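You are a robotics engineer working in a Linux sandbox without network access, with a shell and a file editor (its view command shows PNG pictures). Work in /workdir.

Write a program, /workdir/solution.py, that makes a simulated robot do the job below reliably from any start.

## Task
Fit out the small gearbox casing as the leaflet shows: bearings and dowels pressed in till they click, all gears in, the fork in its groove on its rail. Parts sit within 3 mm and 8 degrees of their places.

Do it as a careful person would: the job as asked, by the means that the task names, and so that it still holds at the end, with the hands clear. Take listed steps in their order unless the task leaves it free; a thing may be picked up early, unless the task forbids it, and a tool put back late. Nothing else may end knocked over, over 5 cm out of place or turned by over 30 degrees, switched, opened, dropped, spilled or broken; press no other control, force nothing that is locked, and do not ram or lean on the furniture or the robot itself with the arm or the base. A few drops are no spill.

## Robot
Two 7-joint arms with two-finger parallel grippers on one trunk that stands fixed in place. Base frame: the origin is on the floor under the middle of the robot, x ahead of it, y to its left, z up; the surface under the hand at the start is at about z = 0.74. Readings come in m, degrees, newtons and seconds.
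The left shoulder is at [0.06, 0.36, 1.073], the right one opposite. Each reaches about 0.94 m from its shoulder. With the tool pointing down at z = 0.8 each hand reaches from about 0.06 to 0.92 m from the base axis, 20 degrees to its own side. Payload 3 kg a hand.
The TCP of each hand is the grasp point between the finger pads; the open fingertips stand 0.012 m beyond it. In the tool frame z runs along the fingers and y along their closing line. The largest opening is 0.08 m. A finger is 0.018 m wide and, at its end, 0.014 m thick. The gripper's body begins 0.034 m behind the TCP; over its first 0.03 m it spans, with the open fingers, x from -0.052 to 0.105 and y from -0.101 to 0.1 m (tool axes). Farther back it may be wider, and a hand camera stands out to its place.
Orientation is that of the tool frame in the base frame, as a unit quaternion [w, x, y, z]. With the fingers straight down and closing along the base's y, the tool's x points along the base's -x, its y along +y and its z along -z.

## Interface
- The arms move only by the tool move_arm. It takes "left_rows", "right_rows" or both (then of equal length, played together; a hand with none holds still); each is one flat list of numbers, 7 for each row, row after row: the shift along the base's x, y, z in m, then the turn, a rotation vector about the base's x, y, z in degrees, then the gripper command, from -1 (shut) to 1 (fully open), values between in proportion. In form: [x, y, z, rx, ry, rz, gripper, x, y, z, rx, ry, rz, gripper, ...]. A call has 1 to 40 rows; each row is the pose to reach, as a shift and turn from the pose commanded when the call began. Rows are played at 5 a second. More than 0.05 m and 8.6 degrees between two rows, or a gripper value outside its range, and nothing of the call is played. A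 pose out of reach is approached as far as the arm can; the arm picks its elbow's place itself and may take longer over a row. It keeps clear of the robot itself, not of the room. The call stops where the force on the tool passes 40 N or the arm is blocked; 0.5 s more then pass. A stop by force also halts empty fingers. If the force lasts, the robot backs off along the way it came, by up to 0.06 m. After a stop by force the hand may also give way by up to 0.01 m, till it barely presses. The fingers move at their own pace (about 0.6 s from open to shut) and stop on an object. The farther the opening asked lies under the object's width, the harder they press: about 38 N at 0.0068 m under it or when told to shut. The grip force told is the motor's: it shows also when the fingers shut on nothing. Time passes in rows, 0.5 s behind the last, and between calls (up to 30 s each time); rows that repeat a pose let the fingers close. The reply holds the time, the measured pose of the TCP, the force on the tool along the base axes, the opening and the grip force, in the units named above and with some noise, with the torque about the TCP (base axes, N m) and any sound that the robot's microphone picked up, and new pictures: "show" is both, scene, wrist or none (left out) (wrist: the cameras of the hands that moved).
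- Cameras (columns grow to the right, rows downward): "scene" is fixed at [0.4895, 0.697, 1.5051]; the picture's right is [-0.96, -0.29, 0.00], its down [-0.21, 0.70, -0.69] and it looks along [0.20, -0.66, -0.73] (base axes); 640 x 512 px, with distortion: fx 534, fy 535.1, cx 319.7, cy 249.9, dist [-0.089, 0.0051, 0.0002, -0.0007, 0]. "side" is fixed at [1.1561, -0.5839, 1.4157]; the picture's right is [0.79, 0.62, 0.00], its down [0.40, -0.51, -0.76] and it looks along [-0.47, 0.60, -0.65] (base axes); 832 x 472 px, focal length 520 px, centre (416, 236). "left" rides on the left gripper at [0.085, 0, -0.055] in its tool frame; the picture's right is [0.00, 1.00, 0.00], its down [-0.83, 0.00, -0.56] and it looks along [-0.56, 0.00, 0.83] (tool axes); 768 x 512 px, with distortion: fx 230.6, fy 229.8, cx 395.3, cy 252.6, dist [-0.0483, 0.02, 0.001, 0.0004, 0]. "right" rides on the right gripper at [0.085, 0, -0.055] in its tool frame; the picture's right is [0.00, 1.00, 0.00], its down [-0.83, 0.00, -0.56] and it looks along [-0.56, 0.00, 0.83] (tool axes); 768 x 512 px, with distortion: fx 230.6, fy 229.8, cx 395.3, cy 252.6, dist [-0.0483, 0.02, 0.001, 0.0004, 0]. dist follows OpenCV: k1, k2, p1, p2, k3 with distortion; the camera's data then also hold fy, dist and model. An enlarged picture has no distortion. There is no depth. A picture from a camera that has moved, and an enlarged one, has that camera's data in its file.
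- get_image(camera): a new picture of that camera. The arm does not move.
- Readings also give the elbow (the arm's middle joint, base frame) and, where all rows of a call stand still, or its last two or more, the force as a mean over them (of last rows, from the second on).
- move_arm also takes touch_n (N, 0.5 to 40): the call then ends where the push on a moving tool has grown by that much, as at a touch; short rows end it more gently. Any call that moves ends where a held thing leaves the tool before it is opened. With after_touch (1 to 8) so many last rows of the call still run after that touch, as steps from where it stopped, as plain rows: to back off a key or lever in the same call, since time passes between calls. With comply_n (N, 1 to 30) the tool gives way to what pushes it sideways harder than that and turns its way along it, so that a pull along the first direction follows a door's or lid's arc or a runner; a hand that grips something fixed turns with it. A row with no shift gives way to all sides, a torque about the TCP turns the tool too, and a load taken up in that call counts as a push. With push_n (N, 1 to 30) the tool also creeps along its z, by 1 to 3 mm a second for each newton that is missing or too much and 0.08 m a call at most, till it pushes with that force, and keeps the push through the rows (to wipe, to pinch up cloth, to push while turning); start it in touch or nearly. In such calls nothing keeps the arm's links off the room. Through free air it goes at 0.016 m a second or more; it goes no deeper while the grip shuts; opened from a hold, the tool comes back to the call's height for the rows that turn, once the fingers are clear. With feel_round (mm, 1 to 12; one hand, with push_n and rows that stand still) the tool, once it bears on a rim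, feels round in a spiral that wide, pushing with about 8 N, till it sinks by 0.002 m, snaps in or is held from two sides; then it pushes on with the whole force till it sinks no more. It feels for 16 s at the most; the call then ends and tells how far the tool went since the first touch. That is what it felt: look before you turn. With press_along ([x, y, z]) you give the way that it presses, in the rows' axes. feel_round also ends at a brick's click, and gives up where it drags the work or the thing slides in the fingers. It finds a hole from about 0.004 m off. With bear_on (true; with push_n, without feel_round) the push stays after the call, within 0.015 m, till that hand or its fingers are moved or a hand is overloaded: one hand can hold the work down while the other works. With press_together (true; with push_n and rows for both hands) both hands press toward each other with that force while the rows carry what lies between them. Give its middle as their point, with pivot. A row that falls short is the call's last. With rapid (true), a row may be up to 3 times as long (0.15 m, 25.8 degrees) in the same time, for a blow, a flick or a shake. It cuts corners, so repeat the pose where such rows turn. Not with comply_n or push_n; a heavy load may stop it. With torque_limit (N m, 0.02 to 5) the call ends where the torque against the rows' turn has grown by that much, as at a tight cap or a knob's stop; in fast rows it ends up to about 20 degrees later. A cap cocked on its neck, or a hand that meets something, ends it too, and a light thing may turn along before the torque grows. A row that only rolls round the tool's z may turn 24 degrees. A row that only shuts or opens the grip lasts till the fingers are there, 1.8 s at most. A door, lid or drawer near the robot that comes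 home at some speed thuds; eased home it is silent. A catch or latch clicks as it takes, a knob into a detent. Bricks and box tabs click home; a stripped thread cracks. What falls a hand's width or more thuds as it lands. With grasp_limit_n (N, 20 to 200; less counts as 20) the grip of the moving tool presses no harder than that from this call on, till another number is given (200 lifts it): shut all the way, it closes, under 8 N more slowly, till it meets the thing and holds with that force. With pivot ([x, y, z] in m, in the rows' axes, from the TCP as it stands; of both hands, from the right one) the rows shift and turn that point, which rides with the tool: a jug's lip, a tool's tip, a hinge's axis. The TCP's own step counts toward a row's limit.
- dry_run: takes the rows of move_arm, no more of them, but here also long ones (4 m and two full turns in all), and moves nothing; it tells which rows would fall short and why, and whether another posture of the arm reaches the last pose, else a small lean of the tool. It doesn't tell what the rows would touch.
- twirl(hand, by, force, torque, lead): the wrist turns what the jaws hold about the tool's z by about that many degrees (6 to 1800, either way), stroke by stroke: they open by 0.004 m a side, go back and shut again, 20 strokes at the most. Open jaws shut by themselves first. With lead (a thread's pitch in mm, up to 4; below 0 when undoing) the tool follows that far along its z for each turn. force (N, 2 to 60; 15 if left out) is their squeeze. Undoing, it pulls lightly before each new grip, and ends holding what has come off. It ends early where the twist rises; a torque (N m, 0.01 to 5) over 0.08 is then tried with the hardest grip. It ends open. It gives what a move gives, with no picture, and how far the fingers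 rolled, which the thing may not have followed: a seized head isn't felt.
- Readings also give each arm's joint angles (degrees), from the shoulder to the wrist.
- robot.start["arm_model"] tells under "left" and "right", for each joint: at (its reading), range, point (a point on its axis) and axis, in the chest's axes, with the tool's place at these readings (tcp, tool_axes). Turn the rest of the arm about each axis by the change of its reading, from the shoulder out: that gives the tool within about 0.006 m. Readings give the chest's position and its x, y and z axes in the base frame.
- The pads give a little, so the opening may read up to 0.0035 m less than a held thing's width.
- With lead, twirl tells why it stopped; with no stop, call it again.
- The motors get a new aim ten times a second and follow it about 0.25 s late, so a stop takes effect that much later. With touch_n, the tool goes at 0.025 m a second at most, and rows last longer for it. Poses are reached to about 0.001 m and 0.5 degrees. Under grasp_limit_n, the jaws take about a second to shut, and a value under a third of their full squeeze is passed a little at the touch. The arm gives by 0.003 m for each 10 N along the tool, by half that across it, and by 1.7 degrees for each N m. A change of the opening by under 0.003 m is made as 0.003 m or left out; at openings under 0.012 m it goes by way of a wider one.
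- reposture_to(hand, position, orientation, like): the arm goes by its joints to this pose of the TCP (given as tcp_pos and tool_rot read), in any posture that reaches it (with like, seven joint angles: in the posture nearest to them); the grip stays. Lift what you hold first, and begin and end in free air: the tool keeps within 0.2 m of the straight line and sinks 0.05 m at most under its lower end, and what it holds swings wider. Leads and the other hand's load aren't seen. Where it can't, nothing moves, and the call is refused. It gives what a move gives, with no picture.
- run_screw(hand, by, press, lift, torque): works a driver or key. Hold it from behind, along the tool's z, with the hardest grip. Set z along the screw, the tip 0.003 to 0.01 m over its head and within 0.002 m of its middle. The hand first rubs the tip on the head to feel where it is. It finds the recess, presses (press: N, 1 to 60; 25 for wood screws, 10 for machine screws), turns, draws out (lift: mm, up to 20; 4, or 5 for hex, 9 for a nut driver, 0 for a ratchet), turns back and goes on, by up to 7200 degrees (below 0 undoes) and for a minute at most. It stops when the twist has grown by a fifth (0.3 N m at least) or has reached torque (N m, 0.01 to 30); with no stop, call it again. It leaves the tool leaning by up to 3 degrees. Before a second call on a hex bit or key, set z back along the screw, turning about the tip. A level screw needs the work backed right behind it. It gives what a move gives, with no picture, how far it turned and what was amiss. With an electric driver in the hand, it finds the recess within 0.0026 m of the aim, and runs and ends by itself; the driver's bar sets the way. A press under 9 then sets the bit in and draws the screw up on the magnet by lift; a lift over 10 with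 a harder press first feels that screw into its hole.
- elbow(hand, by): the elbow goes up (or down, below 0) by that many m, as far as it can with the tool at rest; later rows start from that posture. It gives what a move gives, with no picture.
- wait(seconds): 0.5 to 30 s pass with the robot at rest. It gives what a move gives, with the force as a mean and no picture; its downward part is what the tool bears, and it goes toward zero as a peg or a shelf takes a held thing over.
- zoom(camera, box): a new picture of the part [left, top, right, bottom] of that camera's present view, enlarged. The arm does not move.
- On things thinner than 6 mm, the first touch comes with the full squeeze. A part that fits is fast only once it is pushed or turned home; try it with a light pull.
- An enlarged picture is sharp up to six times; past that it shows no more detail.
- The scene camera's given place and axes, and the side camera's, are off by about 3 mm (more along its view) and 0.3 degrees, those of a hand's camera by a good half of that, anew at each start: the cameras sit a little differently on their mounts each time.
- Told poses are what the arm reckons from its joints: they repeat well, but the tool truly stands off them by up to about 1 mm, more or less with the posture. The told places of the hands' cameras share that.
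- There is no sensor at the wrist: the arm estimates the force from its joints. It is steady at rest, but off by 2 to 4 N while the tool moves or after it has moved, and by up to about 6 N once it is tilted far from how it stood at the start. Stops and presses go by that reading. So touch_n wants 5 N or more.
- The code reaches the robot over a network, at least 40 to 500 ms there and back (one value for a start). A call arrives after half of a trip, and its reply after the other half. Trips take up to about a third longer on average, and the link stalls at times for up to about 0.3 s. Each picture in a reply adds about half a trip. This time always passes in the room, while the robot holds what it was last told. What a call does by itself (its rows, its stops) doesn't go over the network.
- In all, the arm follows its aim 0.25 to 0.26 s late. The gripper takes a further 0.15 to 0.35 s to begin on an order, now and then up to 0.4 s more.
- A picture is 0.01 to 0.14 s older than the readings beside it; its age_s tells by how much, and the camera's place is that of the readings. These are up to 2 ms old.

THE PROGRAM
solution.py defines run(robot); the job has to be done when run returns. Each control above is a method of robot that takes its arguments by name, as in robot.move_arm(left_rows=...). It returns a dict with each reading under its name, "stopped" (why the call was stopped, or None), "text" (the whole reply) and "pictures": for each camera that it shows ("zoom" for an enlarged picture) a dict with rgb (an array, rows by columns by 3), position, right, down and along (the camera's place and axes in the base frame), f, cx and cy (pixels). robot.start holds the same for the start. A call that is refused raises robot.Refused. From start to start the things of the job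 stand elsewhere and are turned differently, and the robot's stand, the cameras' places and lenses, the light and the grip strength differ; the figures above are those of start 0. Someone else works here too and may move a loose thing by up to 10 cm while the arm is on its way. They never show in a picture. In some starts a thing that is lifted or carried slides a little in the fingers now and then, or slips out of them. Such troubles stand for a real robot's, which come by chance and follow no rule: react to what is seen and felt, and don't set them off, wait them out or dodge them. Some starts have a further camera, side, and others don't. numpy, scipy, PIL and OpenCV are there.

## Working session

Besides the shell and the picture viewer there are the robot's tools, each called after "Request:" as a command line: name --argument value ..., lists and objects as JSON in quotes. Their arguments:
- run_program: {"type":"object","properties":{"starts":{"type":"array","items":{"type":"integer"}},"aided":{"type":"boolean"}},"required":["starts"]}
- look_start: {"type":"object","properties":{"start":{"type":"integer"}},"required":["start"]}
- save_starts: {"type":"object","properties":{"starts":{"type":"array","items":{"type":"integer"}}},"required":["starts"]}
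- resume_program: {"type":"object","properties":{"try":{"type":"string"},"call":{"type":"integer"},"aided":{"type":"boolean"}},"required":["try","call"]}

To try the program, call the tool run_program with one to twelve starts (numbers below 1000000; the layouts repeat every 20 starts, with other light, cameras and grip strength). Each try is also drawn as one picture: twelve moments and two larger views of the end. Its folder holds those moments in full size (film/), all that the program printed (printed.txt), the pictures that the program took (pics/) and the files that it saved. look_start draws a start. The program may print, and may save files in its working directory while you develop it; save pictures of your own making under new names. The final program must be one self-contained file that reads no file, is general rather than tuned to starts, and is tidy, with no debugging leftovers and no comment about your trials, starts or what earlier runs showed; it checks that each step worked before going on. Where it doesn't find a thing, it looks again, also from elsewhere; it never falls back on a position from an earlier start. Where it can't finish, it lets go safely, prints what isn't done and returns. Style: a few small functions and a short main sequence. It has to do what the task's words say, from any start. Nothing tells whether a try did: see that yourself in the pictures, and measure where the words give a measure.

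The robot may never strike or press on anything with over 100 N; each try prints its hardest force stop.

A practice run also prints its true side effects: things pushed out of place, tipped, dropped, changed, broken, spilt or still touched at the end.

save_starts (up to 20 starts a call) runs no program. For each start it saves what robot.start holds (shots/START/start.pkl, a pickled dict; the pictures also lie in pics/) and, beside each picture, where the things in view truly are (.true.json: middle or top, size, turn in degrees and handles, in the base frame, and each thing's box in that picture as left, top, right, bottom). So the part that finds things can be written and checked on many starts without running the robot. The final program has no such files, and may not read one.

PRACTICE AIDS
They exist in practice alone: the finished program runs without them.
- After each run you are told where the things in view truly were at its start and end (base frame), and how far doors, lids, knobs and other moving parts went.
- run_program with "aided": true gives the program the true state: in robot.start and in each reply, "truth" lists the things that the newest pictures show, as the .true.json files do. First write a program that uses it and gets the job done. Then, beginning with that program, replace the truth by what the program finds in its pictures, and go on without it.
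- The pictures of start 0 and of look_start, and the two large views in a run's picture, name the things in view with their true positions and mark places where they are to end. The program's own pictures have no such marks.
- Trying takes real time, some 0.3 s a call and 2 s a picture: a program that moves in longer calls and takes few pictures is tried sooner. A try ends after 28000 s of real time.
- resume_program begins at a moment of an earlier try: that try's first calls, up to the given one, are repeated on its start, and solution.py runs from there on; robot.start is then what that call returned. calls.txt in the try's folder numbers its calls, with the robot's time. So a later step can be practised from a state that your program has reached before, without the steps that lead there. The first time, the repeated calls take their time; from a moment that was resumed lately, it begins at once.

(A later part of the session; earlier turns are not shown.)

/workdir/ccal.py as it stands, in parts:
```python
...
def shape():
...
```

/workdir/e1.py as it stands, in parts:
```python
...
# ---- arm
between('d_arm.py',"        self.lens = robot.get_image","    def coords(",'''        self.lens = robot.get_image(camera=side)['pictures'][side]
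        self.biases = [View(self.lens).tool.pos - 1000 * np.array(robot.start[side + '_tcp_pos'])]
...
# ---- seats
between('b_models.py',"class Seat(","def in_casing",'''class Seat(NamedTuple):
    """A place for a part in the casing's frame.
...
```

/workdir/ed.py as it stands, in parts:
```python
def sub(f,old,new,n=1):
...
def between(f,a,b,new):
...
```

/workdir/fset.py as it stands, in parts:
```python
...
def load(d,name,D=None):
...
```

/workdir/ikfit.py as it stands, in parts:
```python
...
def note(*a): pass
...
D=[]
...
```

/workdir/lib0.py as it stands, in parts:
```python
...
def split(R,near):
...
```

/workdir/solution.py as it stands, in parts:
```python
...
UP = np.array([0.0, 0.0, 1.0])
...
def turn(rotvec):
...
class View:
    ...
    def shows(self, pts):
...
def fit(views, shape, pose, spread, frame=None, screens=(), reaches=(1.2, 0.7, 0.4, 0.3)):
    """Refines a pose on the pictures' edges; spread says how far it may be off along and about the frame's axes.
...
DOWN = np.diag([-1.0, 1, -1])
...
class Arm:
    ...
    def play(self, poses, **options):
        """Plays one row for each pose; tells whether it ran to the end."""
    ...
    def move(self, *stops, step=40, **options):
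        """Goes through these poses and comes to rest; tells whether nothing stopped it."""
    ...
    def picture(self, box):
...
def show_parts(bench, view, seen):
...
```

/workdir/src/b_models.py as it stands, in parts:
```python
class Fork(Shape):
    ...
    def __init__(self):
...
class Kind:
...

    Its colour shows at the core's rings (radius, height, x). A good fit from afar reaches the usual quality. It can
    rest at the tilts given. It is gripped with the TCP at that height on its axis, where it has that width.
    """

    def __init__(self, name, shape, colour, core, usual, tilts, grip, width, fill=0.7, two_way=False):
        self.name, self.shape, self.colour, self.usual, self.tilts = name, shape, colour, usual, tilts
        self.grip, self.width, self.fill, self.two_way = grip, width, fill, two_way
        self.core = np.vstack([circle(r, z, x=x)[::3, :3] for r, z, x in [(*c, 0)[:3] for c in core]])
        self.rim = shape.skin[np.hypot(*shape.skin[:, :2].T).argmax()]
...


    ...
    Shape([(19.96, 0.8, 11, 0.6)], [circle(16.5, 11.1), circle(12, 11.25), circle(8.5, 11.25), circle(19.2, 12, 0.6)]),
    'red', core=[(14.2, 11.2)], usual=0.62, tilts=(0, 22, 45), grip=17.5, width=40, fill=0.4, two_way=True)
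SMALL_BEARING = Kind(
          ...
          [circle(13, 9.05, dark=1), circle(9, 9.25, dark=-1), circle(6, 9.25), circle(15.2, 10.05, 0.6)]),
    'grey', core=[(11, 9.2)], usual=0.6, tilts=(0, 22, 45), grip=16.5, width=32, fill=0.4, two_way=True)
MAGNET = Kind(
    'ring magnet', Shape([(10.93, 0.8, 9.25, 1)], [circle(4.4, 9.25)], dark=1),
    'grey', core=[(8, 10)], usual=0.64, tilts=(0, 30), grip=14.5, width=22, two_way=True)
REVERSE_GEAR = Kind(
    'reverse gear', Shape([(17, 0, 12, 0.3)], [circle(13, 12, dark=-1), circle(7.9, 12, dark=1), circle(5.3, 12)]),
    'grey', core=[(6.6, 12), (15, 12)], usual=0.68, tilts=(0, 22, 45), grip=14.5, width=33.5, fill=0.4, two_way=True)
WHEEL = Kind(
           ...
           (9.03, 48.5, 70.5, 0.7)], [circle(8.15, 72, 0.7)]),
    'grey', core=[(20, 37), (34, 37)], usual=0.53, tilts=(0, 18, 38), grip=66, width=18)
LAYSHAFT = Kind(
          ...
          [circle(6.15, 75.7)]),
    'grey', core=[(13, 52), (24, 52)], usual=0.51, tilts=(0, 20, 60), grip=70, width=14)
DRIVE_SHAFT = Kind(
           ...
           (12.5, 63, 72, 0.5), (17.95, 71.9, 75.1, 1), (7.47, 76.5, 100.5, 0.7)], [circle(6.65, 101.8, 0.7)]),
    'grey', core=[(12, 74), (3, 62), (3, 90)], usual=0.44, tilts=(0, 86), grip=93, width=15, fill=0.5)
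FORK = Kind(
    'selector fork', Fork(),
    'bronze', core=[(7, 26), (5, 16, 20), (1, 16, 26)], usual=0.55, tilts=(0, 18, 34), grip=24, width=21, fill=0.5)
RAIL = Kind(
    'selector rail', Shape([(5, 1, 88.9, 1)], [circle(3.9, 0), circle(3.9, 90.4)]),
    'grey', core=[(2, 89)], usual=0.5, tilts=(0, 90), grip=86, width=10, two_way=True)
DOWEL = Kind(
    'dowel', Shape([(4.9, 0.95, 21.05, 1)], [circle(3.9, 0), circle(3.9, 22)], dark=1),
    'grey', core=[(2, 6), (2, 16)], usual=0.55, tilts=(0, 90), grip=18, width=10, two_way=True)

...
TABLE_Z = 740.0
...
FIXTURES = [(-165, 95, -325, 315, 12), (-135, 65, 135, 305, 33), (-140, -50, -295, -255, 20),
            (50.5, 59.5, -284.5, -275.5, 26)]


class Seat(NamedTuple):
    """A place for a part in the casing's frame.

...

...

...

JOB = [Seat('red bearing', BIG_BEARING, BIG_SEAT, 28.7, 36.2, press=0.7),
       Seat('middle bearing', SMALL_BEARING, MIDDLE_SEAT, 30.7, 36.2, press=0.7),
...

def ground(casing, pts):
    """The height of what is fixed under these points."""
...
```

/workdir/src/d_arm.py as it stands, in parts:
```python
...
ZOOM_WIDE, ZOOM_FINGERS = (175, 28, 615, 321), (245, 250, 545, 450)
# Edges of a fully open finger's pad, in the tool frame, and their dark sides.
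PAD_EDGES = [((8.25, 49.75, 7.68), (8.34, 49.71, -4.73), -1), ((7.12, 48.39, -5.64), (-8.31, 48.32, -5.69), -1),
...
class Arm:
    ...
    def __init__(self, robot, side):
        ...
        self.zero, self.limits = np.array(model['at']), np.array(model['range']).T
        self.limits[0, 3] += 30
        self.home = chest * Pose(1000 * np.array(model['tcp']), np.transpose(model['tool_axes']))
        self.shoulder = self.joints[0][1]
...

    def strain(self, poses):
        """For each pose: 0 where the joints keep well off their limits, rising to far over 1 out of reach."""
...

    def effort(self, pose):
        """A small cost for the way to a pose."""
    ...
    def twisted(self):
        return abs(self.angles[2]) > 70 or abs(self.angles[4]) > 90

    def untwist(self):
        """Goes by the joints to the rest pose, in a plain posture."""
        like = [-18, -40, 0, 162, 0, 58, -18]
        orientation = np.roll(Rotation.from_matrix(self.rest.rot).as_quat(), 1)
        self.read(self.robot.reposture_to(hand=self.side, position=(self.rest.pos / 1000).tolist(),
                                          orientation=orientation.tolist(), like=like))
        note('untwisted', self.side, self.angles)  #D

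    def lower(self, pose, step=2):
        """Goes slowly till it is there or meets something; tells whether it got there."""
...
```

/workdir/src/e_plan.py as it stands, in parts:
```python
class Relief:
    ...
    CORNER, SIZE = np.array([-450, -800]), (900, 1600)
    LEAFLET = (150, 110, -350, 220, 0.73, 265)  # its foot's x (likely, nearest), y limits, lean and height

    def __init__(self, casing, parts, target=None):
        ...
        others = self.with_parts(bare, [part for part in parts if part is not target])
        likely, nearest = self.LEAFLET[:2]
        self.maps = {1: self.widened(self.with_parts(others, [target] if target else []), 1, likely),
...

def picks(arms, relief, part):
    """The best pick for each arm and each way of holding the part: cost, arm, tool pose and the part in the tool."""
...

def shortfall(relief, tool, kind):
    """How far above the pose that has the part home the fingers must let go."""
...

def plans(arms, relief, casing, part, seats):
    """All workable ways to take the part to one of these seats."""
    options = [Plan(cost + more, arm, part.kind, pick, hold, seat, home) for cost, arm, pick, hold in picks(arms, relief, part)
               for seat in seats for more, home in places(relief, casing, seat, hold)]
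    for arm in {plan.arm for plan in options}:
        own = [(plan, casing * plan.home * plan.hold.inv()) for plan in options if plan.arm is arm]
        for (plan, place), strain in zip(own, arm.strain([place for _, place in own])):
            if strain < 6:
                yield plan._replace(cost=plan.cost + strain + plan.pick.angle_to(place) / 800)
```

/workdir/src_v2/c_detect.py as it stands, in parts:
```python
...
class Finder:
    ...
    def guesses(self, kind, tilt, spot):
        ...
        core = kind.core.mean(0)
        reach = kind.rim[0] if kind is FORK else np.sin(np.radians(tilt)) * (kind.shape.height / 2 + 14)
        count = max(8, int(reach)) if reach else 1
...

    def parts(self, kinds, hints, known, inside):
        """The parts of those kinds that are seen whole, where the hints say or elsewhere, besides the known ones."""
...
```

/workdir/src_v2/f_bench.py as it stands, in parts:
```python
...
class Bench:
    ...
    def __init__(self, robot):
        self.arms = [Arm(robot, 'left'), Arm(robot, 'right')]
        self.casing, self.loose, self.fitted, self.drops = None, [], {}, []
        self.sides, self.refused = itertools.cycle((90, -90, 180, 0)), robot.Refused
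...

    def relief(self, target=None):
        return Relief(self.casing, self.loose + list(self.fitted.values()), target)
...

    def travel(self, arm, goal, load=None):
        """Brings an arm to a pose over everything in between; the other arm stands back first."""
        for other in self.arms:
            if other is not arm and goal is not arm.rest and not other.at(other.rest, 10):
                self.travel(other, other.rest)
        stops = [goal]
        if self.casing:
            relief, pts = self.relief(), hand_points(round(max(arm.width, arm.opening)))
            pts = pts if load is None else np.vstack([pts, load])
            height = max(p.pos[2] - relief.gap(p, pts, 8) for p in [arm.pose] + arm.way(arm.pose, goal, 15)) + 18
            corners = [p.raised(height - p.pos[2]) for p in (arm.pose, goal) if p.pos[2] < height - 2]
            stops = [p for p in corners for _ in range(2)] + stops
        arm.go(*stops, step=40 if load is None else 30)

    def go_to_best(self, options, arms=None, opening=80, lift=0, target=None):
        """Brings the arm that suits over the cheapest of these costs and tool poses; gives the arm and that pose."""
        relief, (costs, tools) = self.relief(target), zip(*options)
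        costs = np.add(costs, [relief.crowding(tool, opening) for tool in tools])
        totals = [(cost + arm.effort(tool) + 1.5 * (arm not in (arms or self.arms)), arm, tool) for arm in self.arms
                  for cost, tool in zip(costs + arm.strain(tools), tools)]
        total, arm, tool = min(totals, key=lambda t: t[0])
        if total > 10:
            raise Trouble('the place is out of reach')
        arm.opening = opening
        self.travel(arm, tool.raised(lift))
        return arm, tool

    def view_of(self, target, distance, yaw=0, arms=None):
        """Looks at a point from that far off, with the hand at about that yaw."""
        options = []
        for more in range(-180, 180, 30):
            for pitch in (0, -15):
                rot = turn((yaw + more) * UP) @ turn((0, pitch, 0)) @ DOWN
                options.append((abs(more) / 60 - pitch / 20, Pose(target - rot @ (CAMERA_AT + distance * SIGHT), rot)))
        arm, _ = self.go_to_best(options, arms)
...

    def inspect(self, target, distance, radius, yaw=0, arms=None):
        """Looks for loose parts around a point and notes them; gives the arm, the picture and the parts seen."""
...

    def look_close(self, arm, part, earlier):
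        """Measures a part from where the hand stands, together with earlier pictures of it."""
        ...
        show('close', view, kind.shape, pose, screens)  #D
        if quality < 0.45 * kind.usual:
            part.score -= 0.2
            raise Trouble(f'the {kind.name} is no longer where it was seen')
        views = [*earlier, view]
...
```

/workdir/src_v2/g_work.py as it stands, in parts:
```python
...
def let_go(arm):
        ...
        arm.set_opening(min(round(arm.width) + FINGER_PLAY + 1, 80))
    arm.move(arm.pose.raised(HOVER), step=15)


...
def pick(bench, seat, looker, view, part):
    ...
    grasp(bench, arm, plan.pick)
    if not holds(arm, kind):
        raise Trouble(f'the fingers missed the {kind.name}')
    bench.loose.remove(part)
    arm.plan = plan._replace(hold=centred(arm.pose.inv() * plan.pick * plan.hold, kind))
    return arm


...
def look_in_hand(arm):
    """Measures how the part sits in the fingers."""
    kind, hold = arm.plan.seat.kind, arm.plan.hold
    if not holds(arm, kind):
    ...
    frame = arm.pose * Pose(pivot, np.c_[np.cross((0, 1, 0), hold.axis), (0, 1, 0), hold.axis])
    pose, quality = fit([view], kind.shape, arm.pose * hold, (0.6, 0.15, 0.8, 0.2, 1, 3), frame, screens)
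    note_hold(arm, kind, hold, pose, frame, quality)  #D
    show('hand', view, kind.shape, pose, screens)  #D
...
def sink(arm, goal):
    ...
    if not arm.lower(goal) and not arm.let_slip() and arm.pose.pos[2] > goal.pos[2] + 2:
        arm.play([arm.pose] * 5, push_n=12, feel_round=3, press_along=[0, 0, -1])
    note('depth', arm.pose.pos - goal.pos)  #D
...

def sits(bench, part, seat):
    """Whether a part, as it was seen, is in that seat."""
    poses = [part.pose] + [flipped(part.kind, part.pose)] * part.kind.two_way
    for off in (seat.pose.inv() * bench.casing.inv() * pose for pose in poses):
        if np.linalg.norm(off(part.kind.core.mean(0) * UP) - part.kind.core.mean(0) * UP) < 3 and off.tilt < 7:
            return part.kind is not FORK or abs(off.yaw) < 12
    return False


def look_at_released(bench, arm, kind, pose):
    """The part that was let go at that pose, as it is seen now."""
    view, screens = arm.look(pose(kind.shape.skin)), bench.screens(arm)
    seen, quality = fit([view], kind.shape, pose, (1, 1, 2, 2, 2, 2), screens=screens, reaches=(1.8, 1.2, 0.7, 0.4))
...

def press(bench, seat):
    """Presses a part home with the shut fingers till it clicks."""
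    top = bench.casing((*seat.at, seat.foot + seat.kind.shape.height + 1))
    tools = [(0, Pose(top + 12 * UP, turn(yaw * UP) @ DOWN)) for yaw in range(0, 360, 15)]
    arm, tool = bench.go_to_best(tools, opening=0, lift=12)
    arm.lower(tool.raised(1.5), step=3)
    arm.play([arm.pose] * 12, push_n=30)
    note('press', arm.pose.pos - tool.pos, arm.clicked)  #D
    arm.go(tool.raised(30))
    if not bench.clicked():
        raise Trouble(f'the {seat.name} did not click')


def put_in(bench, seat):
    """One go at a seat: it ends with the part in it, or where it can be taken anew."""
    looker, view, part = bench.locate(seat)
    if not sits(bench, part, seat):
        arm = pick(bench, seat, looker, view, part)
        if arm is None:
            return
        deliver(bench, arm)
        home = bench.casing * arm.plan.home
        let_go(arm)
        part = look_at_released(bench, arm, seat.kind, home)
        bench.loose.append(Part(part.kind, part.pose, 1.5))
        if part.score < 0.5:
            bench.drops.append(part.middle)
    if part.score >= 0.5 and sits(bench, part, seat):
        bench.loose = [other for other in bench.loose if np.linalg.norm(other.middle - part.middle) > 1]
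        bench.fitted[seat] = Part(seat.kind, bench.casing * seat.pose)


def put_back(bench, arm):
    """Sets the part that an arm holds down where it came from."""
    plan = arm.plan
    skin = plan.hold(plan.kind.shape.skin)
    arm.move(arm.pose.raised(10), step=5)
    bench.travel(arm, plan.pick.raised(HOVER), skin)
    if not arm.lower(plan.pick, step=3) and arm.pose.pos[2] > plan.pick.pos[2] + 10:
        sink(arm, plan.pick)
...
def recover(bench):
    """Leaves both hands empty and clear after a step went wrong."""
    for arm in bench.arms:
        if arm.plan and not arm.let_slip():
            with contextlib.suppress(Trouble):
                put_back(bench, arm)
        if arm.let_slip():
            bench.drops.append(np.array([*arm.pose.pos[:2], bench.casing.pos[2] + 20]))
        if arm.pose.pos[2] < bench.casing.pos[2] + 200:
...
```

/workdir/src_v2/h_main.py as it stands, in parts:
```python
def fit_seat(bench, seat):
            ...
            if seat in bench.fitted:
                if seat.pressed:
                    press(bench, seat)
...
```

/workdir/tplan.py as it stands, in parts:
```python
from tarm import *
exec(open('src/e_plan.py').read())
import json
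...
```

```bash
cd /workdir; cat > e2.py <<'E'
from ed import *
between('d_arm.py',"    def strain(self","    def effort",'''    def rehearse(self, goals, height=TABLE_Z + 180, starts=None, angles=None):
        """Works out the way up to a height, across and down to each goal, with the joints moving as little as may be.

        Gives each way's strain, which is 0 where the joints keep well off their limits and far over 1 out of reach, and
        the joint angles at its end.
        """
        first, last = np.broadcast_arrays(*(np.array([self.coords(p) for p in poses])
                                            for poses in (starts or [self.pose], goals)))
        angles = np.zeros((len(last), 7)) + (self.angles if angles is None else angles)
        up, across = (c + np.outer(np.maximum(height - c[:, 2], 0), np.eye(6)[2]) for c in (first, last))
        legs = (first, up, 4), (up, across, 19), (across, last, 5), (last, last, 3)
        nearness = []
        for aims in np.concatenate([np.linspace(*leg)[1:] for leg in legs]):
            tcp, rot, jacobian = self.forward(angles)
            twist = Rotation.from_matrix(tool_rot(aims) @ rot.swapaxes(1, 2)).as_rotvec()
            error = np.c_[(aims[:, :3] - tcp) / 300, twist]
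            square = jacobian @ jacobian.swapaxes(1, 2) + 0.001 * np.eye(6)
            step = jacobian.swapaxes(1, 2) @ np.linalg.solve(square, error[..., None])
            angles = np.clip(angles + np.degrees(step[..., 0]), *self.limits)
            nearness.append(1 - (np.abs(angles[:, None] - self.limits) / JOINT_MARGINS).min((1, 2)))
        wound = np.abs(last[:, 5] - self.middle_yaw(last[:, :3])) / 35 - 3.9
        flipping = np.clip(np.abs(angles[:, 4]) / 45 - 1, 0, 2) * (angles[:, 5] < 25)
        strain = 6 * np.clip(np.max([nearness[-1], 2 * np.max(nearness[3:], 0) - 1, wound], 0), 0, 2) ** 3
        strain += 2 * flipping + 300 * np.clip(np.linalg.norm(error, axis=1) - 0.005, 0, 1)
        for pose in self.shunned:
            strain += np.linalg.norm((last - self.coords(pose)) / (90, 90, 90, 15, 15, 45), axis=1) < 1
        return strain, angles

''')
sub('d_arm.py',"        self.limits[0, 3] += 30\n","")
sub('d_arm.py',"# Edges of a fully","JOINT_MARGINS = [(35, 25, 35, 60, 35, 35, 35), (35, 25, 35, 12, 35, 35, 35)]\n# Edges of a fully")
sub('d_arm.py',"        return abs(self.angles[2]) > 70 or abs(self.angles[4]) > 90","        return abs(self.angles[2]) > 60")
between('e_plan.py',"def picks(","def shortfall",'''def pinches(relief, part):
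    """The ways to pinch a part where it lies: cost, tool pose, the part in the tool, and a name for that hold."""
    kind, opening = part.kind, part.kind.width + FINGER_PLAY
    for number, (pose, tool, pitch) in enumerate(grips(part)):
        tool = tool.raised(max(0, TIP_GAP - relief.gap(tool, hand_points(opening), 1)))
        hold = tool.inv() * pose
        if contact(kind, hold) >= 2.5:
            lean = (180 - tool.tilt) / 40
            cost = 4 / contact(kind, hold) + relief.crowding(tool, opening) + lean + 0.6 * lean ** 2
            yield cost + 10 * tool.rot[2, 1] ** 2, tool, hold, number if kind is FORK else pitch


def picks(arm, options):
    """The arm's best pinch for each hold: cost, tool pose, the part in the tool, and the joint angles."""
    best = {}
    for (cost, tool, hold, name), strain, angles in zip(options, *arm.rehearse([option[1] for option in options])):
        cost += strain + arm.effort(tool)
        if cost < best.get(name, (8,))[0]:
            best[name] = cost, tool, hold, angles
    return best.values()


''')
between('e_plan.py',"def plans(",None,'''def plans(arms, relief, casing, part, seats):
    """All workable ways to take the part to one of these seats."""
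    options = list(pinches(relief, part))
    for arm in arms if options else ():
        ways = [(Plan(cost + more, arm, part.kind, pick, hold, seat, home), pick, casing * home * hold.inv(), angles)
                for cost, pick, hold, angles in picks(arm, options)
                for seat in seats for more, home in places(relief, casing, seat, hold)]
        if ways:
            own, starts, goals, angles = zip(*ways)
            for plan, goal, strain in zip(own, goals, arm.rehearse(goals, starts=starts, angles=angles)[0]):
                if strain < 6:
                    yield plan._replace(cost=plan.cost + strain + plan.pick.angle_to(goal) / 800)
''')
between('f_bench.py',"    def travel(","    def view_of",'''    def travel(self, arm, goal, load=None):
        """Brings an arm to a pose over everything in between; the other arm stands back first."""
        for other in self.arms:
            if other is not arm and goal is not arm.rest and not other.at(other.rest, 10):
                self.travel(other, other.rest)
        stops = [goal]
        if self.casing:
            relief, pts = self.relief(), hand_points(round(max(arm.width, arm.opening)))
            pts = pts if load is None else np.vstack([pts, load])
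            least = max(p.pos[2] - relief.gap(p, pts, 8) for p in [arm.pose] + arm.way(arm.pose, goal, 15)) + 18
            extra = np.arange(0, 200, 30)
            height = least + extra[np.argmin(arm.rehearse([goal] * len(extra), least + extra)[0] + extra / 150)]
            corners = [p.raised(height - p.pos[2]) for p in (arm.pose, goal) if p.pos[2] < height - 2]
            stops = [p for p in corners for _ in range(2)] + stops
        arm.go(*stops, step=40 if load is None else 30)

    def go_to_best(self, options, arms=None, opening=80, lift=0, target=None):
        """Brings the arm that suits over the cheapest of these costs and tool poses; gives the arm and that pose."""
        for arm in self.arms:
            if arm.twisted():
                self.travel(arm, arm.rest)
                arm.untwist()
        relief, (costs, tools) = self.relief(target), zip(*options)
        costs = np.add(costs, [relief.crowding(tool, opening) for tool in tools])
        totals = [(cost + arm.effort(tool) + 1.5 * (arm not in (arms or self.arms)), arm, tool) for arm in self.arms
                  for cost, tool in zip(costs + arm.rehearse(tools)[0], tools)]
        total, arm, tool = min(totals, key=lambda t: t[0])
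        if total > 10:
            raise Trouble('the place is out of reach')
        arm.opening = opening
        self.travel(arm, tool.raised(lift))
        return arm, tool

''')
between('d_arm.py',"    def untwist(","    def lower(",'''    def untwist(self):
        """Takes up a plain posture at the rest pose, if there is a way to it."""
        orientation = np.roll(Rotation.from_matrix(self.rest.rot).as_quat(), 1).tolist()
        with contextlib.suppress(self.robot.Refused):
            self.read(self.robot.reposture_to(hand=self.side, position=(self.rest.pos / 1000).tolist(),
                                              orientation=orientation, like=PLAIN_POSTURE))
        note('untwisted', self.side, self.angles)  #D

''')
sub('d_arm.py',"JOINT_MARGINS = ","PLAIN_POSTURE = [-18, -40, 0, 162, 0, 58, -18]\nJOINT_MARGINS = ")
E
python e2.py; python build.py; cat tplan.py; cat dev.py | head -40; cat tlay.py
```

```text
1501 lines
from tarm import *
exec(open('src/e_plan.py').read())
import json
def layout(i):
    th={}
    for f in glob.glob(f'shots/{i}/pics/*.true.json'):
        for t in json.load(open(f))['things']: th[(t['name'],tuple(t['centre']))]=t
    b=[t for t in th.values() if t['name']=='casing parts board'][0]['centre']
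    casing=Pose([b[0]*1000+35,b[1]*1000+5,740]); parts=[]
    for t in th.values():
        if t['name'] in NAME and abs(t['centre'][1]-b[1])<.65:
            p=Part(KIND[NAME[t['name']]],truepose(t))
            if all(np.linalg.norm(p.middle-o.middle)>8 for o in parts): parts.append(p)
    return casing,parts
def desc(casing,p):
    place=casing*p.home*p.hold.inv()
    return '%.1f %s pick(y%.0f t%.0f) place(y%.0f t%.0f) c%.1f %s'%(p.cost,p.arm.side[0],p.arm.coords(p.pick)[5],180-p.pick.tilt,p.arm.coords(place)[5],180-place.tilt,contact(p.kind,p.hold),p.seat.name if p.seat in STANDS else '')
if __name__=='__main__':
  for i in map(int,sys.argv[1:]):
    r=R(i); A=[Arm(r,k) for k in('left','right')]; casing,parts=layout(i); fitted=[]; t=time.time(); print('start',i,casing.pos)
    for seat in JOB:
        part=[p for p in parts if p.kind is seat.kind][0]
        rel=Relief(casing,parts+fitted,part)
        P=sorted(plans(A,rel,casing,part,[seat]),key=lambda p:p.cost); Q=[]
        if not P or P[0].cost>2.5: Q=sorted(plans(A,rel,casing,part,[s for s in STANDS if s.kind is seat.kind and seat.name!='near dowel']),key=lambda p:p.cost)
        if not P or P[0].cost>2.2: print('  ',seat.name,'t%.0f'%part.pose.tilt,desc(casing,P[0]) if P else 'NONE','|',desc(casing,Q[0]) if Q else '')
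        parts.remove(part); fitted.append(Part(seat.kind,casing*seat.pose))
import sys,pickle,glob; sys.path.insert(0,'/workdir')
exec(''.join(open(f).read() for f in sorted(glob.glob('/workdir/src/[a-d]_*.py'))))
import ds
F={k:v+[-.5,.1,-.2] for k,v in pickle.load(open('/workdir/fix.pkl','rb')).items()}; F[13,'left']=np.array([.36,-1.13,-2.07])
S=(0,4,9,15,1,5,7,8,11,13,16,17,18)
_N={'ring magnet':'magnet','final drive wheel':'wheel','two-gear layshaft':'layshaft','reverse gear':'reverse gear','grooved drive shaft':'drive shaft','bronze selector fork':'fork','selector rail':'rail','red-sealed bearing':'red bearing','small sealed bearing':'small bearing','locating dowel':'dowel'}
KINDS=list({s.kind:0 for s in JOB}); KIND={'magnet':MAGNET,'wheel':WHEEL,'layshaft':LAYSHAFT,'reverse gear':REVERSE_GEAR,'drive shaft':DRIVE_SHAFT,'fork':FORK,'rail':RAIL,'red bearing':BIG_BEARING,'small bearing':SMALL_BEARING,'dowel':DOWEL}; NAME=_N; SHAPES={k:v.shape for k,v in KIND.items()}
def mid(kind,p): return p([20,0,14] if kind is FORK else [0,0,kind.shape.height/2])
def truepose(t):
    k=NAME[t['name']]; c=np.array(t['centre'])*1000; h=t['size'][2]*1000
    if k=='fork': R=turn([0,0,t['yaw']+180])@turn([0,t['tilt'],0]); return Pose(c-R@[20,0,14],R)
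    R=turn([0,0,t['yaw']])@turn([t['tilt'],0,0]); return Pose(c-R@[0,0,h/2],R)
def draw(v,E,im=None,col=(0,255,0)):
    im=v.rgb.copy() if im is None else im
    for u in v.project(E[:,:3]): cv2.circle(im,tuple((u*16).astype(int).tolist()),20,col,-1,cv2.LINE_AA,4)
    return im
def instances(kind):
    for s in S:
        L=ds.load(s)['log']
        for i,e in enumerate(L):
            if e['tag']=='wide' and NAME[e['t']['name']]==kind and not(s==17 and kind=='wheel'): yield s,e['t'],[View(ds.pic(x),F[s,x['side']]) for x in L[i:i+3]]
from tplan import *
ims=[]
for i in range(20):
    casing,parts=layout(i); rel=Relief(casing,parts); h=rel.with_parts(rel.maps[1]*0,[]) ; h=rel.maps[1]
    a,b=rel.cells((-200,-480)),rel.cells((150,-130)); c=h[a[0]:b[0],a[1]:b[1]]
    im=cv2.applyColorMap(np.clip(c*7,0,255).astype(np.uint8),cv2.COLORMAP_VIRIDIS)[:,:,::-1].copy(); cv2.putText(im,str(i),(3,20),0,.7,(255,255,255),2); ims.append(im)
    print(i,casing.pos[:2].round(),[(casing.inv()(p.middle).round().astype(int).tolist(),round(p.pose.tilt),round(np.degrees(np.arctan2(*p.pose.axis[1::-1])))%180) for p in parts if p.kind is DOWEL])
ds.mont(ims,5,.85)
```

```bash
cd /workdir; export OMP_NUM_THREADS=1 OPENBLAS_NUM_THREADS=1; cat > t3.py <<'E'
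exec(open('ikfit.py').read().split('# nullspace')[0])
E=[]
i=0
while i<len(D)-4:
    a=D[i:i+4]
    if all(x[0] is a[0][0] for x in a):
        pass
    i+=1
# whole moves: chunks until a chunk shorter than 6
cur=[]
for d in D:
    cur.append(d)
    if len(d[3])<6:
        arm=cur[0][0]
        if all(c[0] is arm for c in cur):
            s,q=arm.rehearse([Pose(*cur[-1][3][-1])],0,[Pose(*cur[0][2])],cur[0][1]); E.append(np.r_[q[0]-cur[-1][4],s])
        cur=[]
print(len(E)); print(np.percentile(np.abs(E),[50,80,95,100],axis=0).round(1))
E
python t3.py; time python tplan.py 0 1 2 3 4 5 6 7 8 9 > p1.txt & python tplan.py 10 11 12 13 14 15 16 17 18 19 > p2.txt; wait; cat p1.txt p2.txt
```

```text
523
144
[[ 1.2  0.2  1.4  0.1  0.5  0.2  0.4  0. ]
 [ 2.9  0.5  3.   0.2  1.5  0.4  1.   0. ]
 [11.3  2.6 12.7  0.4  6.4  1.2  4.5  2. ]
 [65.4 55.9 61.7  1.6 66.   7.5 44.8 56.8]]
start 0 [725.   5. 740.]
   far dowel t90 NONE | 3.1 r pick(y33 t15) place(y-75 t75) c12.0 near boss
   near dowel t90 3.2 r pick(y73 t15) place(y-75 t75) c12.0  | 
start 1 [575.  55. 740.]
   far dowel t90 NONE | 
   near dowel t90 NONE | 
start 2 [625. -45. 740.]
   far dowel t90 5.1 r pick(y163 t20) place(y120 t70) c9.0  | 3.0 r pick(y-17 t10) place(y-75 t80) c13.0 near boss
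   near dowel t90 NONE | 
start 3 [675.  55. 740.]
   far dowel t90 NONE | 3.3 r pick(y38 t15) place(y-75 t75) c12.0 near boss
   near dowel t90 3.4 r pick(y21 t10) place(y180 t80) c13.0  | 
start 4 [575.  25. 740.]
   drive shaft t86 2.9 l pick(y-85 t31) place(y-150 t55) c17.0  | 2.8 l pick(y-85 t21) place(y-90 t65) c16.0 shaft hole
   far dowel t90 NONE | 3.5 r pick(y18 t5) place(y-75 t85) c12.0 near boss
   near dowel t90 3.2 l pick(y-78 t15) place(y-120 t75) c12.0  | 
start 5 [625.  55. 740.]
   far dowel t90 NONE | 
   near dowel t90 3.2 l pick(y-104 t15) place(y-120 t75) c12.0  | 
start 6 [625.  55. 740.]
   far dowel t90 NONE | 3.2 r pick(y77 t20) place(y150 t70) c9.0 near boss
   near dowel t90 3.0 r pick(y22 t10) place(y180 t80) c13.0  | 
start 7 [675. -95. 740.]
   far dowel t90 NONE | 5.1 r pick(y93 t40) place(y75 t50) c6.0 near boss
   near dowel t90 3.7 r pick(y152 t15) place(y-75 t75) c12.0  | 
start 8 [625.   5. 740.]
   far dowel t90 NONE | 3.8 l pick(y-126 t5) place(y-135 t85) c12.0 near boss
   near dowel t90 6.7 r pick(y61 t40) place(y90 t50) c2.5  | 
start 9 [525. 105. 740.]
   far dowel t90 NONE | 4.8 l pick(y-108 t10) place(y-105 t80) c13.0 near boss
   near dowel t90 NONE | 
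start 10 [575. -95. 740.]
   far dowel t90 3.4 r pick(y93 t20) place(y120 t70) c9.0  | 3.2 r pick(y93 t15) place(y-75 t75) c12.0 near boss
   near dowel t90 5.9 r pick(y-100 t40) place(y60 t50) c2.5  | 
start 11 [675. 105. 740.]
   far dowel t90 5.7 l pick(y-53 t20) place(y75 t70) c4.0  | 4.0 l pick(y-53 t20) place(y-120 t70) c4.0 near boss
   near dowel t90 3.3 r pick(y85 t20) place(y150 t70) c9.0  | 
start 12 [625. 105. 740.]
   far dowel t90 NONE | 3.2 r pick(y87 t20) place(y150 t70) c9.0 near boss
   near dowel t90 3.1 r pick(y46 t10) place(y180 t80) c13.0  | 
start 13 [675.   5. 740.]
   far dowel t90 5.2 l pick(y-98 t20) place(y75 t70) c9.0  | 3.3 r pick(y82 t10) place(y-75 t80) c13.0 near boss
   near dowel t90 3.2 r pick(y63 t15) place(y-75 t75) c12.0  | 
start 14 [625. -45. 740.]
   drive shaft t86 3.0 l pick(y-150 t16) place(y-150 t70) c16.0  | 2.8 l pick(y30 t16) place(y-60 t70) c16.0 shaft hole
   far dowel t90 4.6 r pick(y16 t20) place(y120 t70) c9.0  | 3.0 r pick(y16 t10) place(y-75 t80) c13.0 near boss
   near dowel t90 3.1 r pick(y55 t15) place(y-75 t75) c12.0  | 
start 15 [675. -45. 740.]
   drive shaft t86 2.8 l pick(y56 t21) place(y60 t65) c16.0  | 2.8 l pick(y56 t21) place(y60 t65) c16.0 shaft hole
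   far dowel t90 8.6 l pick(y-220 t40) place(y-120 t50) c2.5  | 6.3 r pick(y140 t40) place(y75 t50) c2.5 near boss
   near dowel t90 3.3 r pick(y140 t15) place(y-75 t75) c12.0  | 
start 16 [625. -45. 740.]
   far dowel t90 6.2 r pick(y77 t20) place(y120 t70) c9.0  | 3.2 l pick(y-103 t10) place(y-150 t80) c13.0 near boss
   near dowel t90 3.4 r pick(y176 t15) place(y-75 t75) c12.0  | 
start 17 [725.   5. 740.]
   far dowel t90 NONE | 3.2 r pick(y10 t10) place(y-75 t80) c13.0 near boss
start 18 [675.  75. 740.]
   far dowel t90 NONE | 3.2 r pick(y38 t20) place(y-60 t70) c9.0 near boss
   near dowel t90 3.5 r pick(y5 t20) place(y-60 t70) c9.0  | 
start 19 [525. -45. 740.]
   far dowel t90 NONE | 5.0 r pick(y153 t5) place(y180 t85) c12.0 near boss
   near dowel t90 3.1 r pick(y-21 t10) place(y-75 t80) c13.0  | 
real	0m35.561s
user	0m34.901s
sys	0m0.279s
```

```bash
cd /workdir; cat > e3.py <<'E'
from ed import *
between('c_detect.py',"    def parts(self",None,'''    def again(self, hints):
        """The parts that are looked for just where they were or may be."""
        return [self.confirm(hint.kind, self.match(hint.kind, hint.pose)[1]) for hint in hints
                if self.view.shows(hint.middle)]

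    def search(self, kinds, known, fallen):
        """Candidates of those kinds besides the known parts. Fallen ones may lie any way up, and in the casing."""
        found = []
        for colour in sorted({kind.colour for kind in kinds}):
            for spot in self.spots(colour):
                probe = Part(DOWEL, Pose(spot - DOWEL.core.mean(0)))
                if any(part.covers(probe, self.view.eye) for part in known + found if part.score > 0.95):
                    continue
                if colour == 'grey' and not fallen and self.on_casing(spot):
                    continue
                for kind in (k for k in kinds if k.colour == colour):
                    best = [max((self.match(kind, pose) for pose in self.guesses(kind, tilt, spot)), key=lambda m: m[0])
                            for tilt in kind.tilts + kind.odd_tilts * fallen]
                    least = max(0.15, 0.8 * max(score for score, _ in best))
                    found += [self.confirm(kind, pose) for score, pose in best if score > least]
        return found

    def choose(self, found, fitted):
        """The candidates that best explain the picture and are seen whole."""
        view, kept = self.view, []
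        for part in sorted((p for p in found if p.score > self.LEAST), key=self.evidence, reverse=True):
            if not any(other.covers(part, view.eye) or part.covers(other, view.eye) for other in kept) and not any(
                    other.covers(part, view.eye) for other in fitted):
                kept.append(part)
        return [part for part in kept if view.shows(part.pose(part.kind.shape.skin)).all()
                and np.linalg.norm((part.middle - self.around)[:2]) < self.radius
                and on_bench(self.casing.inv()(part.middle))]
''')
between('b_models.py',"    def __init__(self, name, shape","        self.core = ",'''    def __init__(self, name, shape, colour, core, usual, tilts, odd_tilts, grip, width, fill=0.7, two_way=False):
        self.name, self.shape, self.colour, self.usual = name, shape, colour, usual
        self.tilts, self.odd_tilts = tilts, odd_tilts
        self.grip, self.width, self.fill, self.two_way = grip, width, fill, two_way
''')
sub('b_models.py',"rest at the tilts given. It is","rest at the tilts given, and at the odd ones after a fall. It is")
sub('b_models.py',"usual=0.62, tilts=(0, 22, 45),","usual=0.62, tilts=(0, 22, 45), odd_tilts=(68, 90),\n   ")
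sub('b_models.py',"usual=0.6, tilts=(0, 22, 45),","usual=0.6, tilts=(0, 22, 45), odd_tilts=(68, 90),\n   ")
sub('b_models.py',"usual=0.64, tilts=(0, 30),","usual=0.64, tilts=(0, 30), odd_tilts=(60, 90),")
sub('b_models.py',"usual=0.68, tilts=(0, 22, 45),","usual=0.68, tilts=(0, 22, 45), odd_tilts=(68, 90),\n   ")
sub('b_models.py',"tilts=(0, 18, 38),","tilts=(0, 18, 38), odd_tilts=(9, 28, 55, 72, 90, 112, 134),")
sub('b_models.py',"tilts=(0, 20, 60),","tilts=(0, 20, 60), odd_tilts=(10, 33, 47, 75, 90, 114, 138),")
sub('b_models.py',"tilts=(0, 86),","tilts=(0, 86), odd_tilts=(15, 30, 45, 60, 73, 100),\n   ")
sub('b_models.py',"tilts=(0, 18, 34),","tilts=(0, 18, 34), odd_tilts=(-18, -36, 55),\n   ")
sub('b_models.py',"usual=0.5, tilts=(0, 90),","usual=0.5, tilts=(0, 90), odd_tilts=(15, 30, 45, 60, 75),")
sub('b_models.py',"usual=0.55, tilts=(0, 90),","usual=0.55, tilts=(0, 90), odd_tilts=(30, 60),")
sub('b_models.py',"def ground(",'''def on_bench(point):
    """Whether a part could lie at that point of the casing's frame: within reach and not on the leaflet."""
    return np.abs(point[:2]).max() < 640 and not (point[0] > LEAFLET[0] + 20 and LEAFLET[2] < point[1] < LEAFLET[3])


def ground(''')
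sub('b_models.py',"class Seat(","class Seat(")
sub('b_models.py',"            (50.5, 59.5, -284.5, -275.5, 26)]\n","            (50.5, 59.5, -284.5, -275.5, 26)]\n# The leaflet: its foot's x (likely, nearest), y limits, lean and height.\nLEAFLET = (150, 110, -350, 220, 0.73, 265)\n")
sub('e_plan.py',"    LEAFLET = (150, 110, -350, 220, 0.73, 265)  # its foot's x (likely, nearest), y limits, lean and height\n","")
sub('e_plan.py',"self.LEAFLET","LEAFLET",0)
sub('c_detect.py',"np.sin(np.radians(tilt)) * (kind","abs(np.sin(np.radians(tilt))) * (kind")
sub('f_bench.py',"self.casing, self.loose, self.fitted, self.drops = None, [], {}, []","self.casing, self.loose, self.fitted, self.drops, self.doubted = None, [], {}, [], []")
between('f_bench.py',"    def inspect(","    def look_close",'''    def parts_in(self, view, target, radius):
        """The loose parts around a point of a picture. Only kinds that are not all accounted for are searched for."""
        finder, fitted = Finder(view, self.casing, target, radius), list(self.fitted.values())
        wanted = [seat.kind for seat in JOB if seat not in self.fitted]
        stood = [Part(stand.kind, self.casing * stand.pose) for stand in STANDS if stand.kind is not DOWEL]
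        found = finder.again(hint for hint in self.loose + stood if hint.kind in wanted)
        sure = [p.kind for p in found + [p for p in self.loose if not view.shows(p.middle)] if p.score > 0.85]
        missing = {kind for kind in wanted if sure.count(kind) < wanted.count(kind)}
        fallen = {drop.kind for drop in self.drops} & missing
        found += finder.search(missing - fallen, fitted + found, fallen=False)
        found += finder.search(fallen, fitted + found, fallen=True)
        for part in found:
            part.score -= 0.1 * sum(p.kind is part.kind and np.linalg.norm(p.middle - part.middle) < 8 for p in self.doubted)
        return finder.choose(found, fitted)

    def inspect(self, target, distance, radius, yaw=0, arms=None):
        """Looks for loose parts around a point and notes them; gives the arm, the picture and the parts seen."""
        arm, view = self.view_of(target, distance, yaw, arms)
        seen = self.parts_in(view, target, radius)
        for part in self.loose:
            if distance < 250 and np.linalg.norm((part.middle - target)[:2]) < 90:
                part.score -= 0.2
        for part in seen:
            same = [old for old in self.loose if part.covers(old, view.eye) or old.covers(part, view.eye)]
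            if distance < 250 or all(old.score < part.score for old in same):
                self.loose = [old for old in self.loose if old not in same] + [part]
        self.loose = [part for part in self.loose if part.score > 0.55]
        show_parts(self, view, seen)  #D
        return arm, view, seen

    def noted(self, kind, least=0.55):
        return sorted((p for p in self.loose if p.kind is kind and p.score > least), key=lambda p: -p.score)

    def doubt(self, part):
        """Counts it against a sighting that it did not stand a closer test."""
        part.score = min(part.score, 1) - 0.2
        self.doubted.append(part)

    def search(self, enough, rounds=3):
        """Looks where something fell and then all over the bench, from other sides, till there is enough."""
        spots = [(drop.middle * (1, 1, 0) + (TABLE_Z + 20) * UP, yaw) for drop in self.drops[-1:] for yaw in (0, 90, -90)]
        for yaw, shift in ((180, (-10, 85, 0)), (0, (110, 0, 0)), (90, (-100, 40, 0)))[:rounds]:
            spots += [(self.casing(np.add(spot, shift)), yaw) for spot in SURVEY]
        for spot, yaw in spots:
            if not enough():
                with contextlib.suppress(Trouble):
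                    self.inspect(spot, 260, 210, yaw)

    def locate(self, seat):
        """Finds a part for that seat and makes sure of it from close by; gives the arm, its picture and the part."""
        for attempt in range(6):
            self.search(lambda: self.noted(seat.kind, 0.55 if attempt else 0.8), rounds=3 if attempt else 0)
            for noted in self.noted(seat.kind)[:1]:
                ends = np.array([noted.middle, self.casing(seat.pose.pos)])
                nearer = min(self.arms, key=lambda arm: np.linalg.norm(ends - arm.shoulder, axis=1).max())
                with contextlib.suppress(Trouble):
                    arm, view, seen = self.inspect(noted.middle, 190, 140, next(self.sides) if attempt else 0, [nearer])
                    for part in seen:
                        if part.kind is seat.kind and np.linalg.norm(part.middle - noted.middle) < 25:
                            return arm, view, part
                self.doubt(noted)
        self.doubted = []
        raise Trouble(f'no {seat.kind.name} was found')

''')
sub('f_bench.py','''        if quality < 0.45 * kind.usual:
            part.score -= 0.2
''','''        if quality < 0.6 * kind.usual:
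            self.doubt(part)
''')
# ---- work
sub('g_work.py',"    arm.move(arm.pose.raised(HOVER), step=15)\n","    clear = arm.pose.raised(HOVER)\n    if not arm.move(clear, step=15):\n        arm.move(clear, step=15)\n")
sub('g_work.py','''    if not holds(arm, kind):
        raise Trouble(f'the fingers missed the {kind.name}')
    bench.loose.remove(part)
''','''    if not holds(arm, kind):
        bench.doubt(part)
        raise Trouble(f'the fingers missed the {kind.name}')
    bench.loose.remove(part)
    bench.forget_clicks()
''')
sub('f_bench.py',"    def relief(self","    def forget_clicks(self):\n        for arm in self.arms:\n            arm.clicked = False\n\n    def relief(self")
sub('g_work.py',"    pose, quality = fit([view], kind.shape, arm.pose * hold, (0.6, 0.15, 0.8, 0.2, 1, 3), frame, screens)\n",
'''
    def fit_from(x=0, z=0, pitch=0):
        start = frame * Pose((x, 0, z), turn((0, pitch, 0))) * frame.inv() * arm.pose * hold
        return fit([view], kind.shape, start, (0.6, 0.15, 0.8, 0.2, 1, 3), frame, screens)

    pose, quality = fit_from()
    if quality < 0.8 * kind.usual:
        slid = itertools.starmap(fit_from, itertools.product((-2, 0, 2), range(-9, 7, 3), range(-12, 13, 4)))
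        note('slid from', quality / kind.usual)  #D
        pose, quality = max([(pose, 1.2 * quality), *slid], key=lambda result: result[1])
''')
sub('g_work.py',"push_n=12, feel_round=3","push_n=9, feel_round=3")
between('g_work.py',"def sits(","def look_at_released",'''def sits(bench, part, seat):
    """Whether a part, as it was seen, is in that seat."""
    middle = part.kind.core.mean(0) * UP
    for pose in [part.pose] + [flipped(part.kind, part.pose)] * part.kind.two_way:
        off = seat.pose.inv() * bench.casing.inv() * pose
        x, y, z = off(middle) - middle
        if np.hypot(x, y) < 3 and -3 - seat.press < z < 3 and off.tilt < 7:
            return part.kind is not FORK or abs(off.yaw) < 12
    return False


''')
between('g_work.py',"def press(","def put_back",'''def press(bench, seat):
    """Presses a part home with the shut fingers till it clicks."""
    top = bench.casing((*seat.at, seat.foot + seat.kind.shape.height + 1))
    tools = [(0, Pose(top + 12 * UP, turn(yaw * UP) @ DOWN)) for yaw in range(0, 360, 15)]
    arm, tool = bench.go_to_best(tools, opening=0, lift=12)
    arm.lower(tool.raised(1.5), step=3)
    arm.play([arm.pose] * 6, push_n=18)
    if not bench.clicked():
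        arm.play([arm.pose] * 10, push_n=30)
    proud = arm.pose.pos[2] - tool.pos[2] + seat.press
    note('press', proud, arm.clicked)  #D
    arm.go(tool.raised(30))
    if not -2 < proud < 2 + seat.press * (not bench.clicked()):
        bench.drops.append(bench.fitted.pop(seat))
        raise Trouble(f'the {seat.name} does not sit in its seat')
    if not bench.clicked() and proud > seat.press - 2:
        raise Trouble(f'the {seat.name} did not click')


def put_in(bench, seat):
    """One go at a seat: it ends with the part in it, or where it can be taken anew."""
    looker, view, part = bench.locate(seat)
    if not sits(bench, part, seat):
        arm = pick(bench, seat, looker, view, part)
        if arm is None:
            return
        deliver(bench, arm)
        home = bench.casing * arm.plan.home
        let_go(arm)
        part = look_at_released(bench, arm, seat.kind, home)
        bench.loose.append(Part(part.kind, part.pose, 1.5))
        if part.score < 0.65:
            return bench.drops.append(part)
    if sits(bench, part, seat):
        bench.loose = [other for other in bench.loose if np.linalg.norm(other.middle - part.middle) > 1]
        bench.fitted[seat] = Part(seat.kind, bench.casing * seat.pose)


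''')
sub('g_work.py',"bench.drops.append(np.array([*arm.pose.pos[:2], bench.casing.pos[2] + 20]))","bench.drops.append(Part(arm.plan.kind, arm.pose * arm.plan.hold))")
sub('h_main.py',"    for arm in bench.arms:\n        arm.clicked = False\n","    bench.forget_clicks()\n    bench.drops, bench.doubted = [], []\n")
sub('h_main.py',"seat.pressed","seat.press")
sub('g_work.py',"arm.plan.seat.kind, arm.plan.hold","arm.plan.kind, arm.plan.hold")
E
python e3.py; python build.py; python -m pyflakes solution.py 2>/dev/null | head; cat fset.py; python - <<'E'
import pickle
d=pickle.load(open('/workdir/runs/014_start21/data.pkl','rb'))
k=[k for k in d if 'hand' in k][0]; print(k,d[k].keys(),d[k]['P'].keys(),d[k]['z'])
E
ls runs/014_start21/pics | head -8
```

```text
1563 lines
"""test set for the Finder: (tag, view, casing, target, radius, truth parts)"""
from tplan import *
import os
def true_parts(truth,casing,loose_only=True):
    P=[Part(KIND[NAME[t['name']]],truepose(t)) for t in truth if t['name'] in NAME and abs(t['centre'][1]*1000-casing.pos[1])<650]
    return P
def old_set(starts=S):
    for s in starts:
        casing,parts=layout(s); L=ds.load(s)['log']
        for i,e in enumerate(L):
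            if e['tag'] in('survey','wide') and not(s==17 and e['tag']=='wide'):
                v=View(ds.pic(e),F[s,e['side']]); wide=e['tag']=='wide'
                yield f'{s}{e["tag"][0]}{i}',v,casing,(np.array(e['t']['centre'])*1000 if wide else v.ground_point((384,256),752)),(60 if wide else 190),parts,[]
def load(d,name,D=None):
    D=D or pickle.load(open(d+'/data.pkl','rb')); e=D[name]; P=dict(e['P'])
    P['rgb']=cv2.imread(sorted(glob.glob(d+'/pics/*_zoom.png'))[e['z']-1])[:,:,::-1].copy(); v=View(P); v.eye=e['eye']; return v,e
def new_set(pat):
    for d in sorted(glob.glob('runs/'+pat)):
        D=pickle.load(open(d+'/data.pkl','rb'))
        for name in D:
            if name.endswith('seen') and D[name]['truth']:
                v,e=load(d,name,D); casing=Pose(*e['casing']); parts=true_parts(e['truth'],casing)
                fitted=[p for p in parts if in_casing(casing.inv()(p.middle),30) and p.middle[2]>768]
                t=v.ground_point((384,256),752); yield d[5:]+'/'+name,v,casing,t,(140 if np.linalg.norm(t-v.eye)<245 else 190),[p for p in parts if p not in fitted],fitted
d010_hand dict_keys(['pose', 'eye', 'casing', 'width', 'tools', 'hold', 'P', 'z', 'truth']) dict_keys(['position', 'right', 'down', 'along', 'f', 'cx', 'cy', 'age_s']) 13
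000_left.json
000_left.png
000_right.json
000_right.png
000_scene.json
000_scene.png
000_side.json
000_side.png
```

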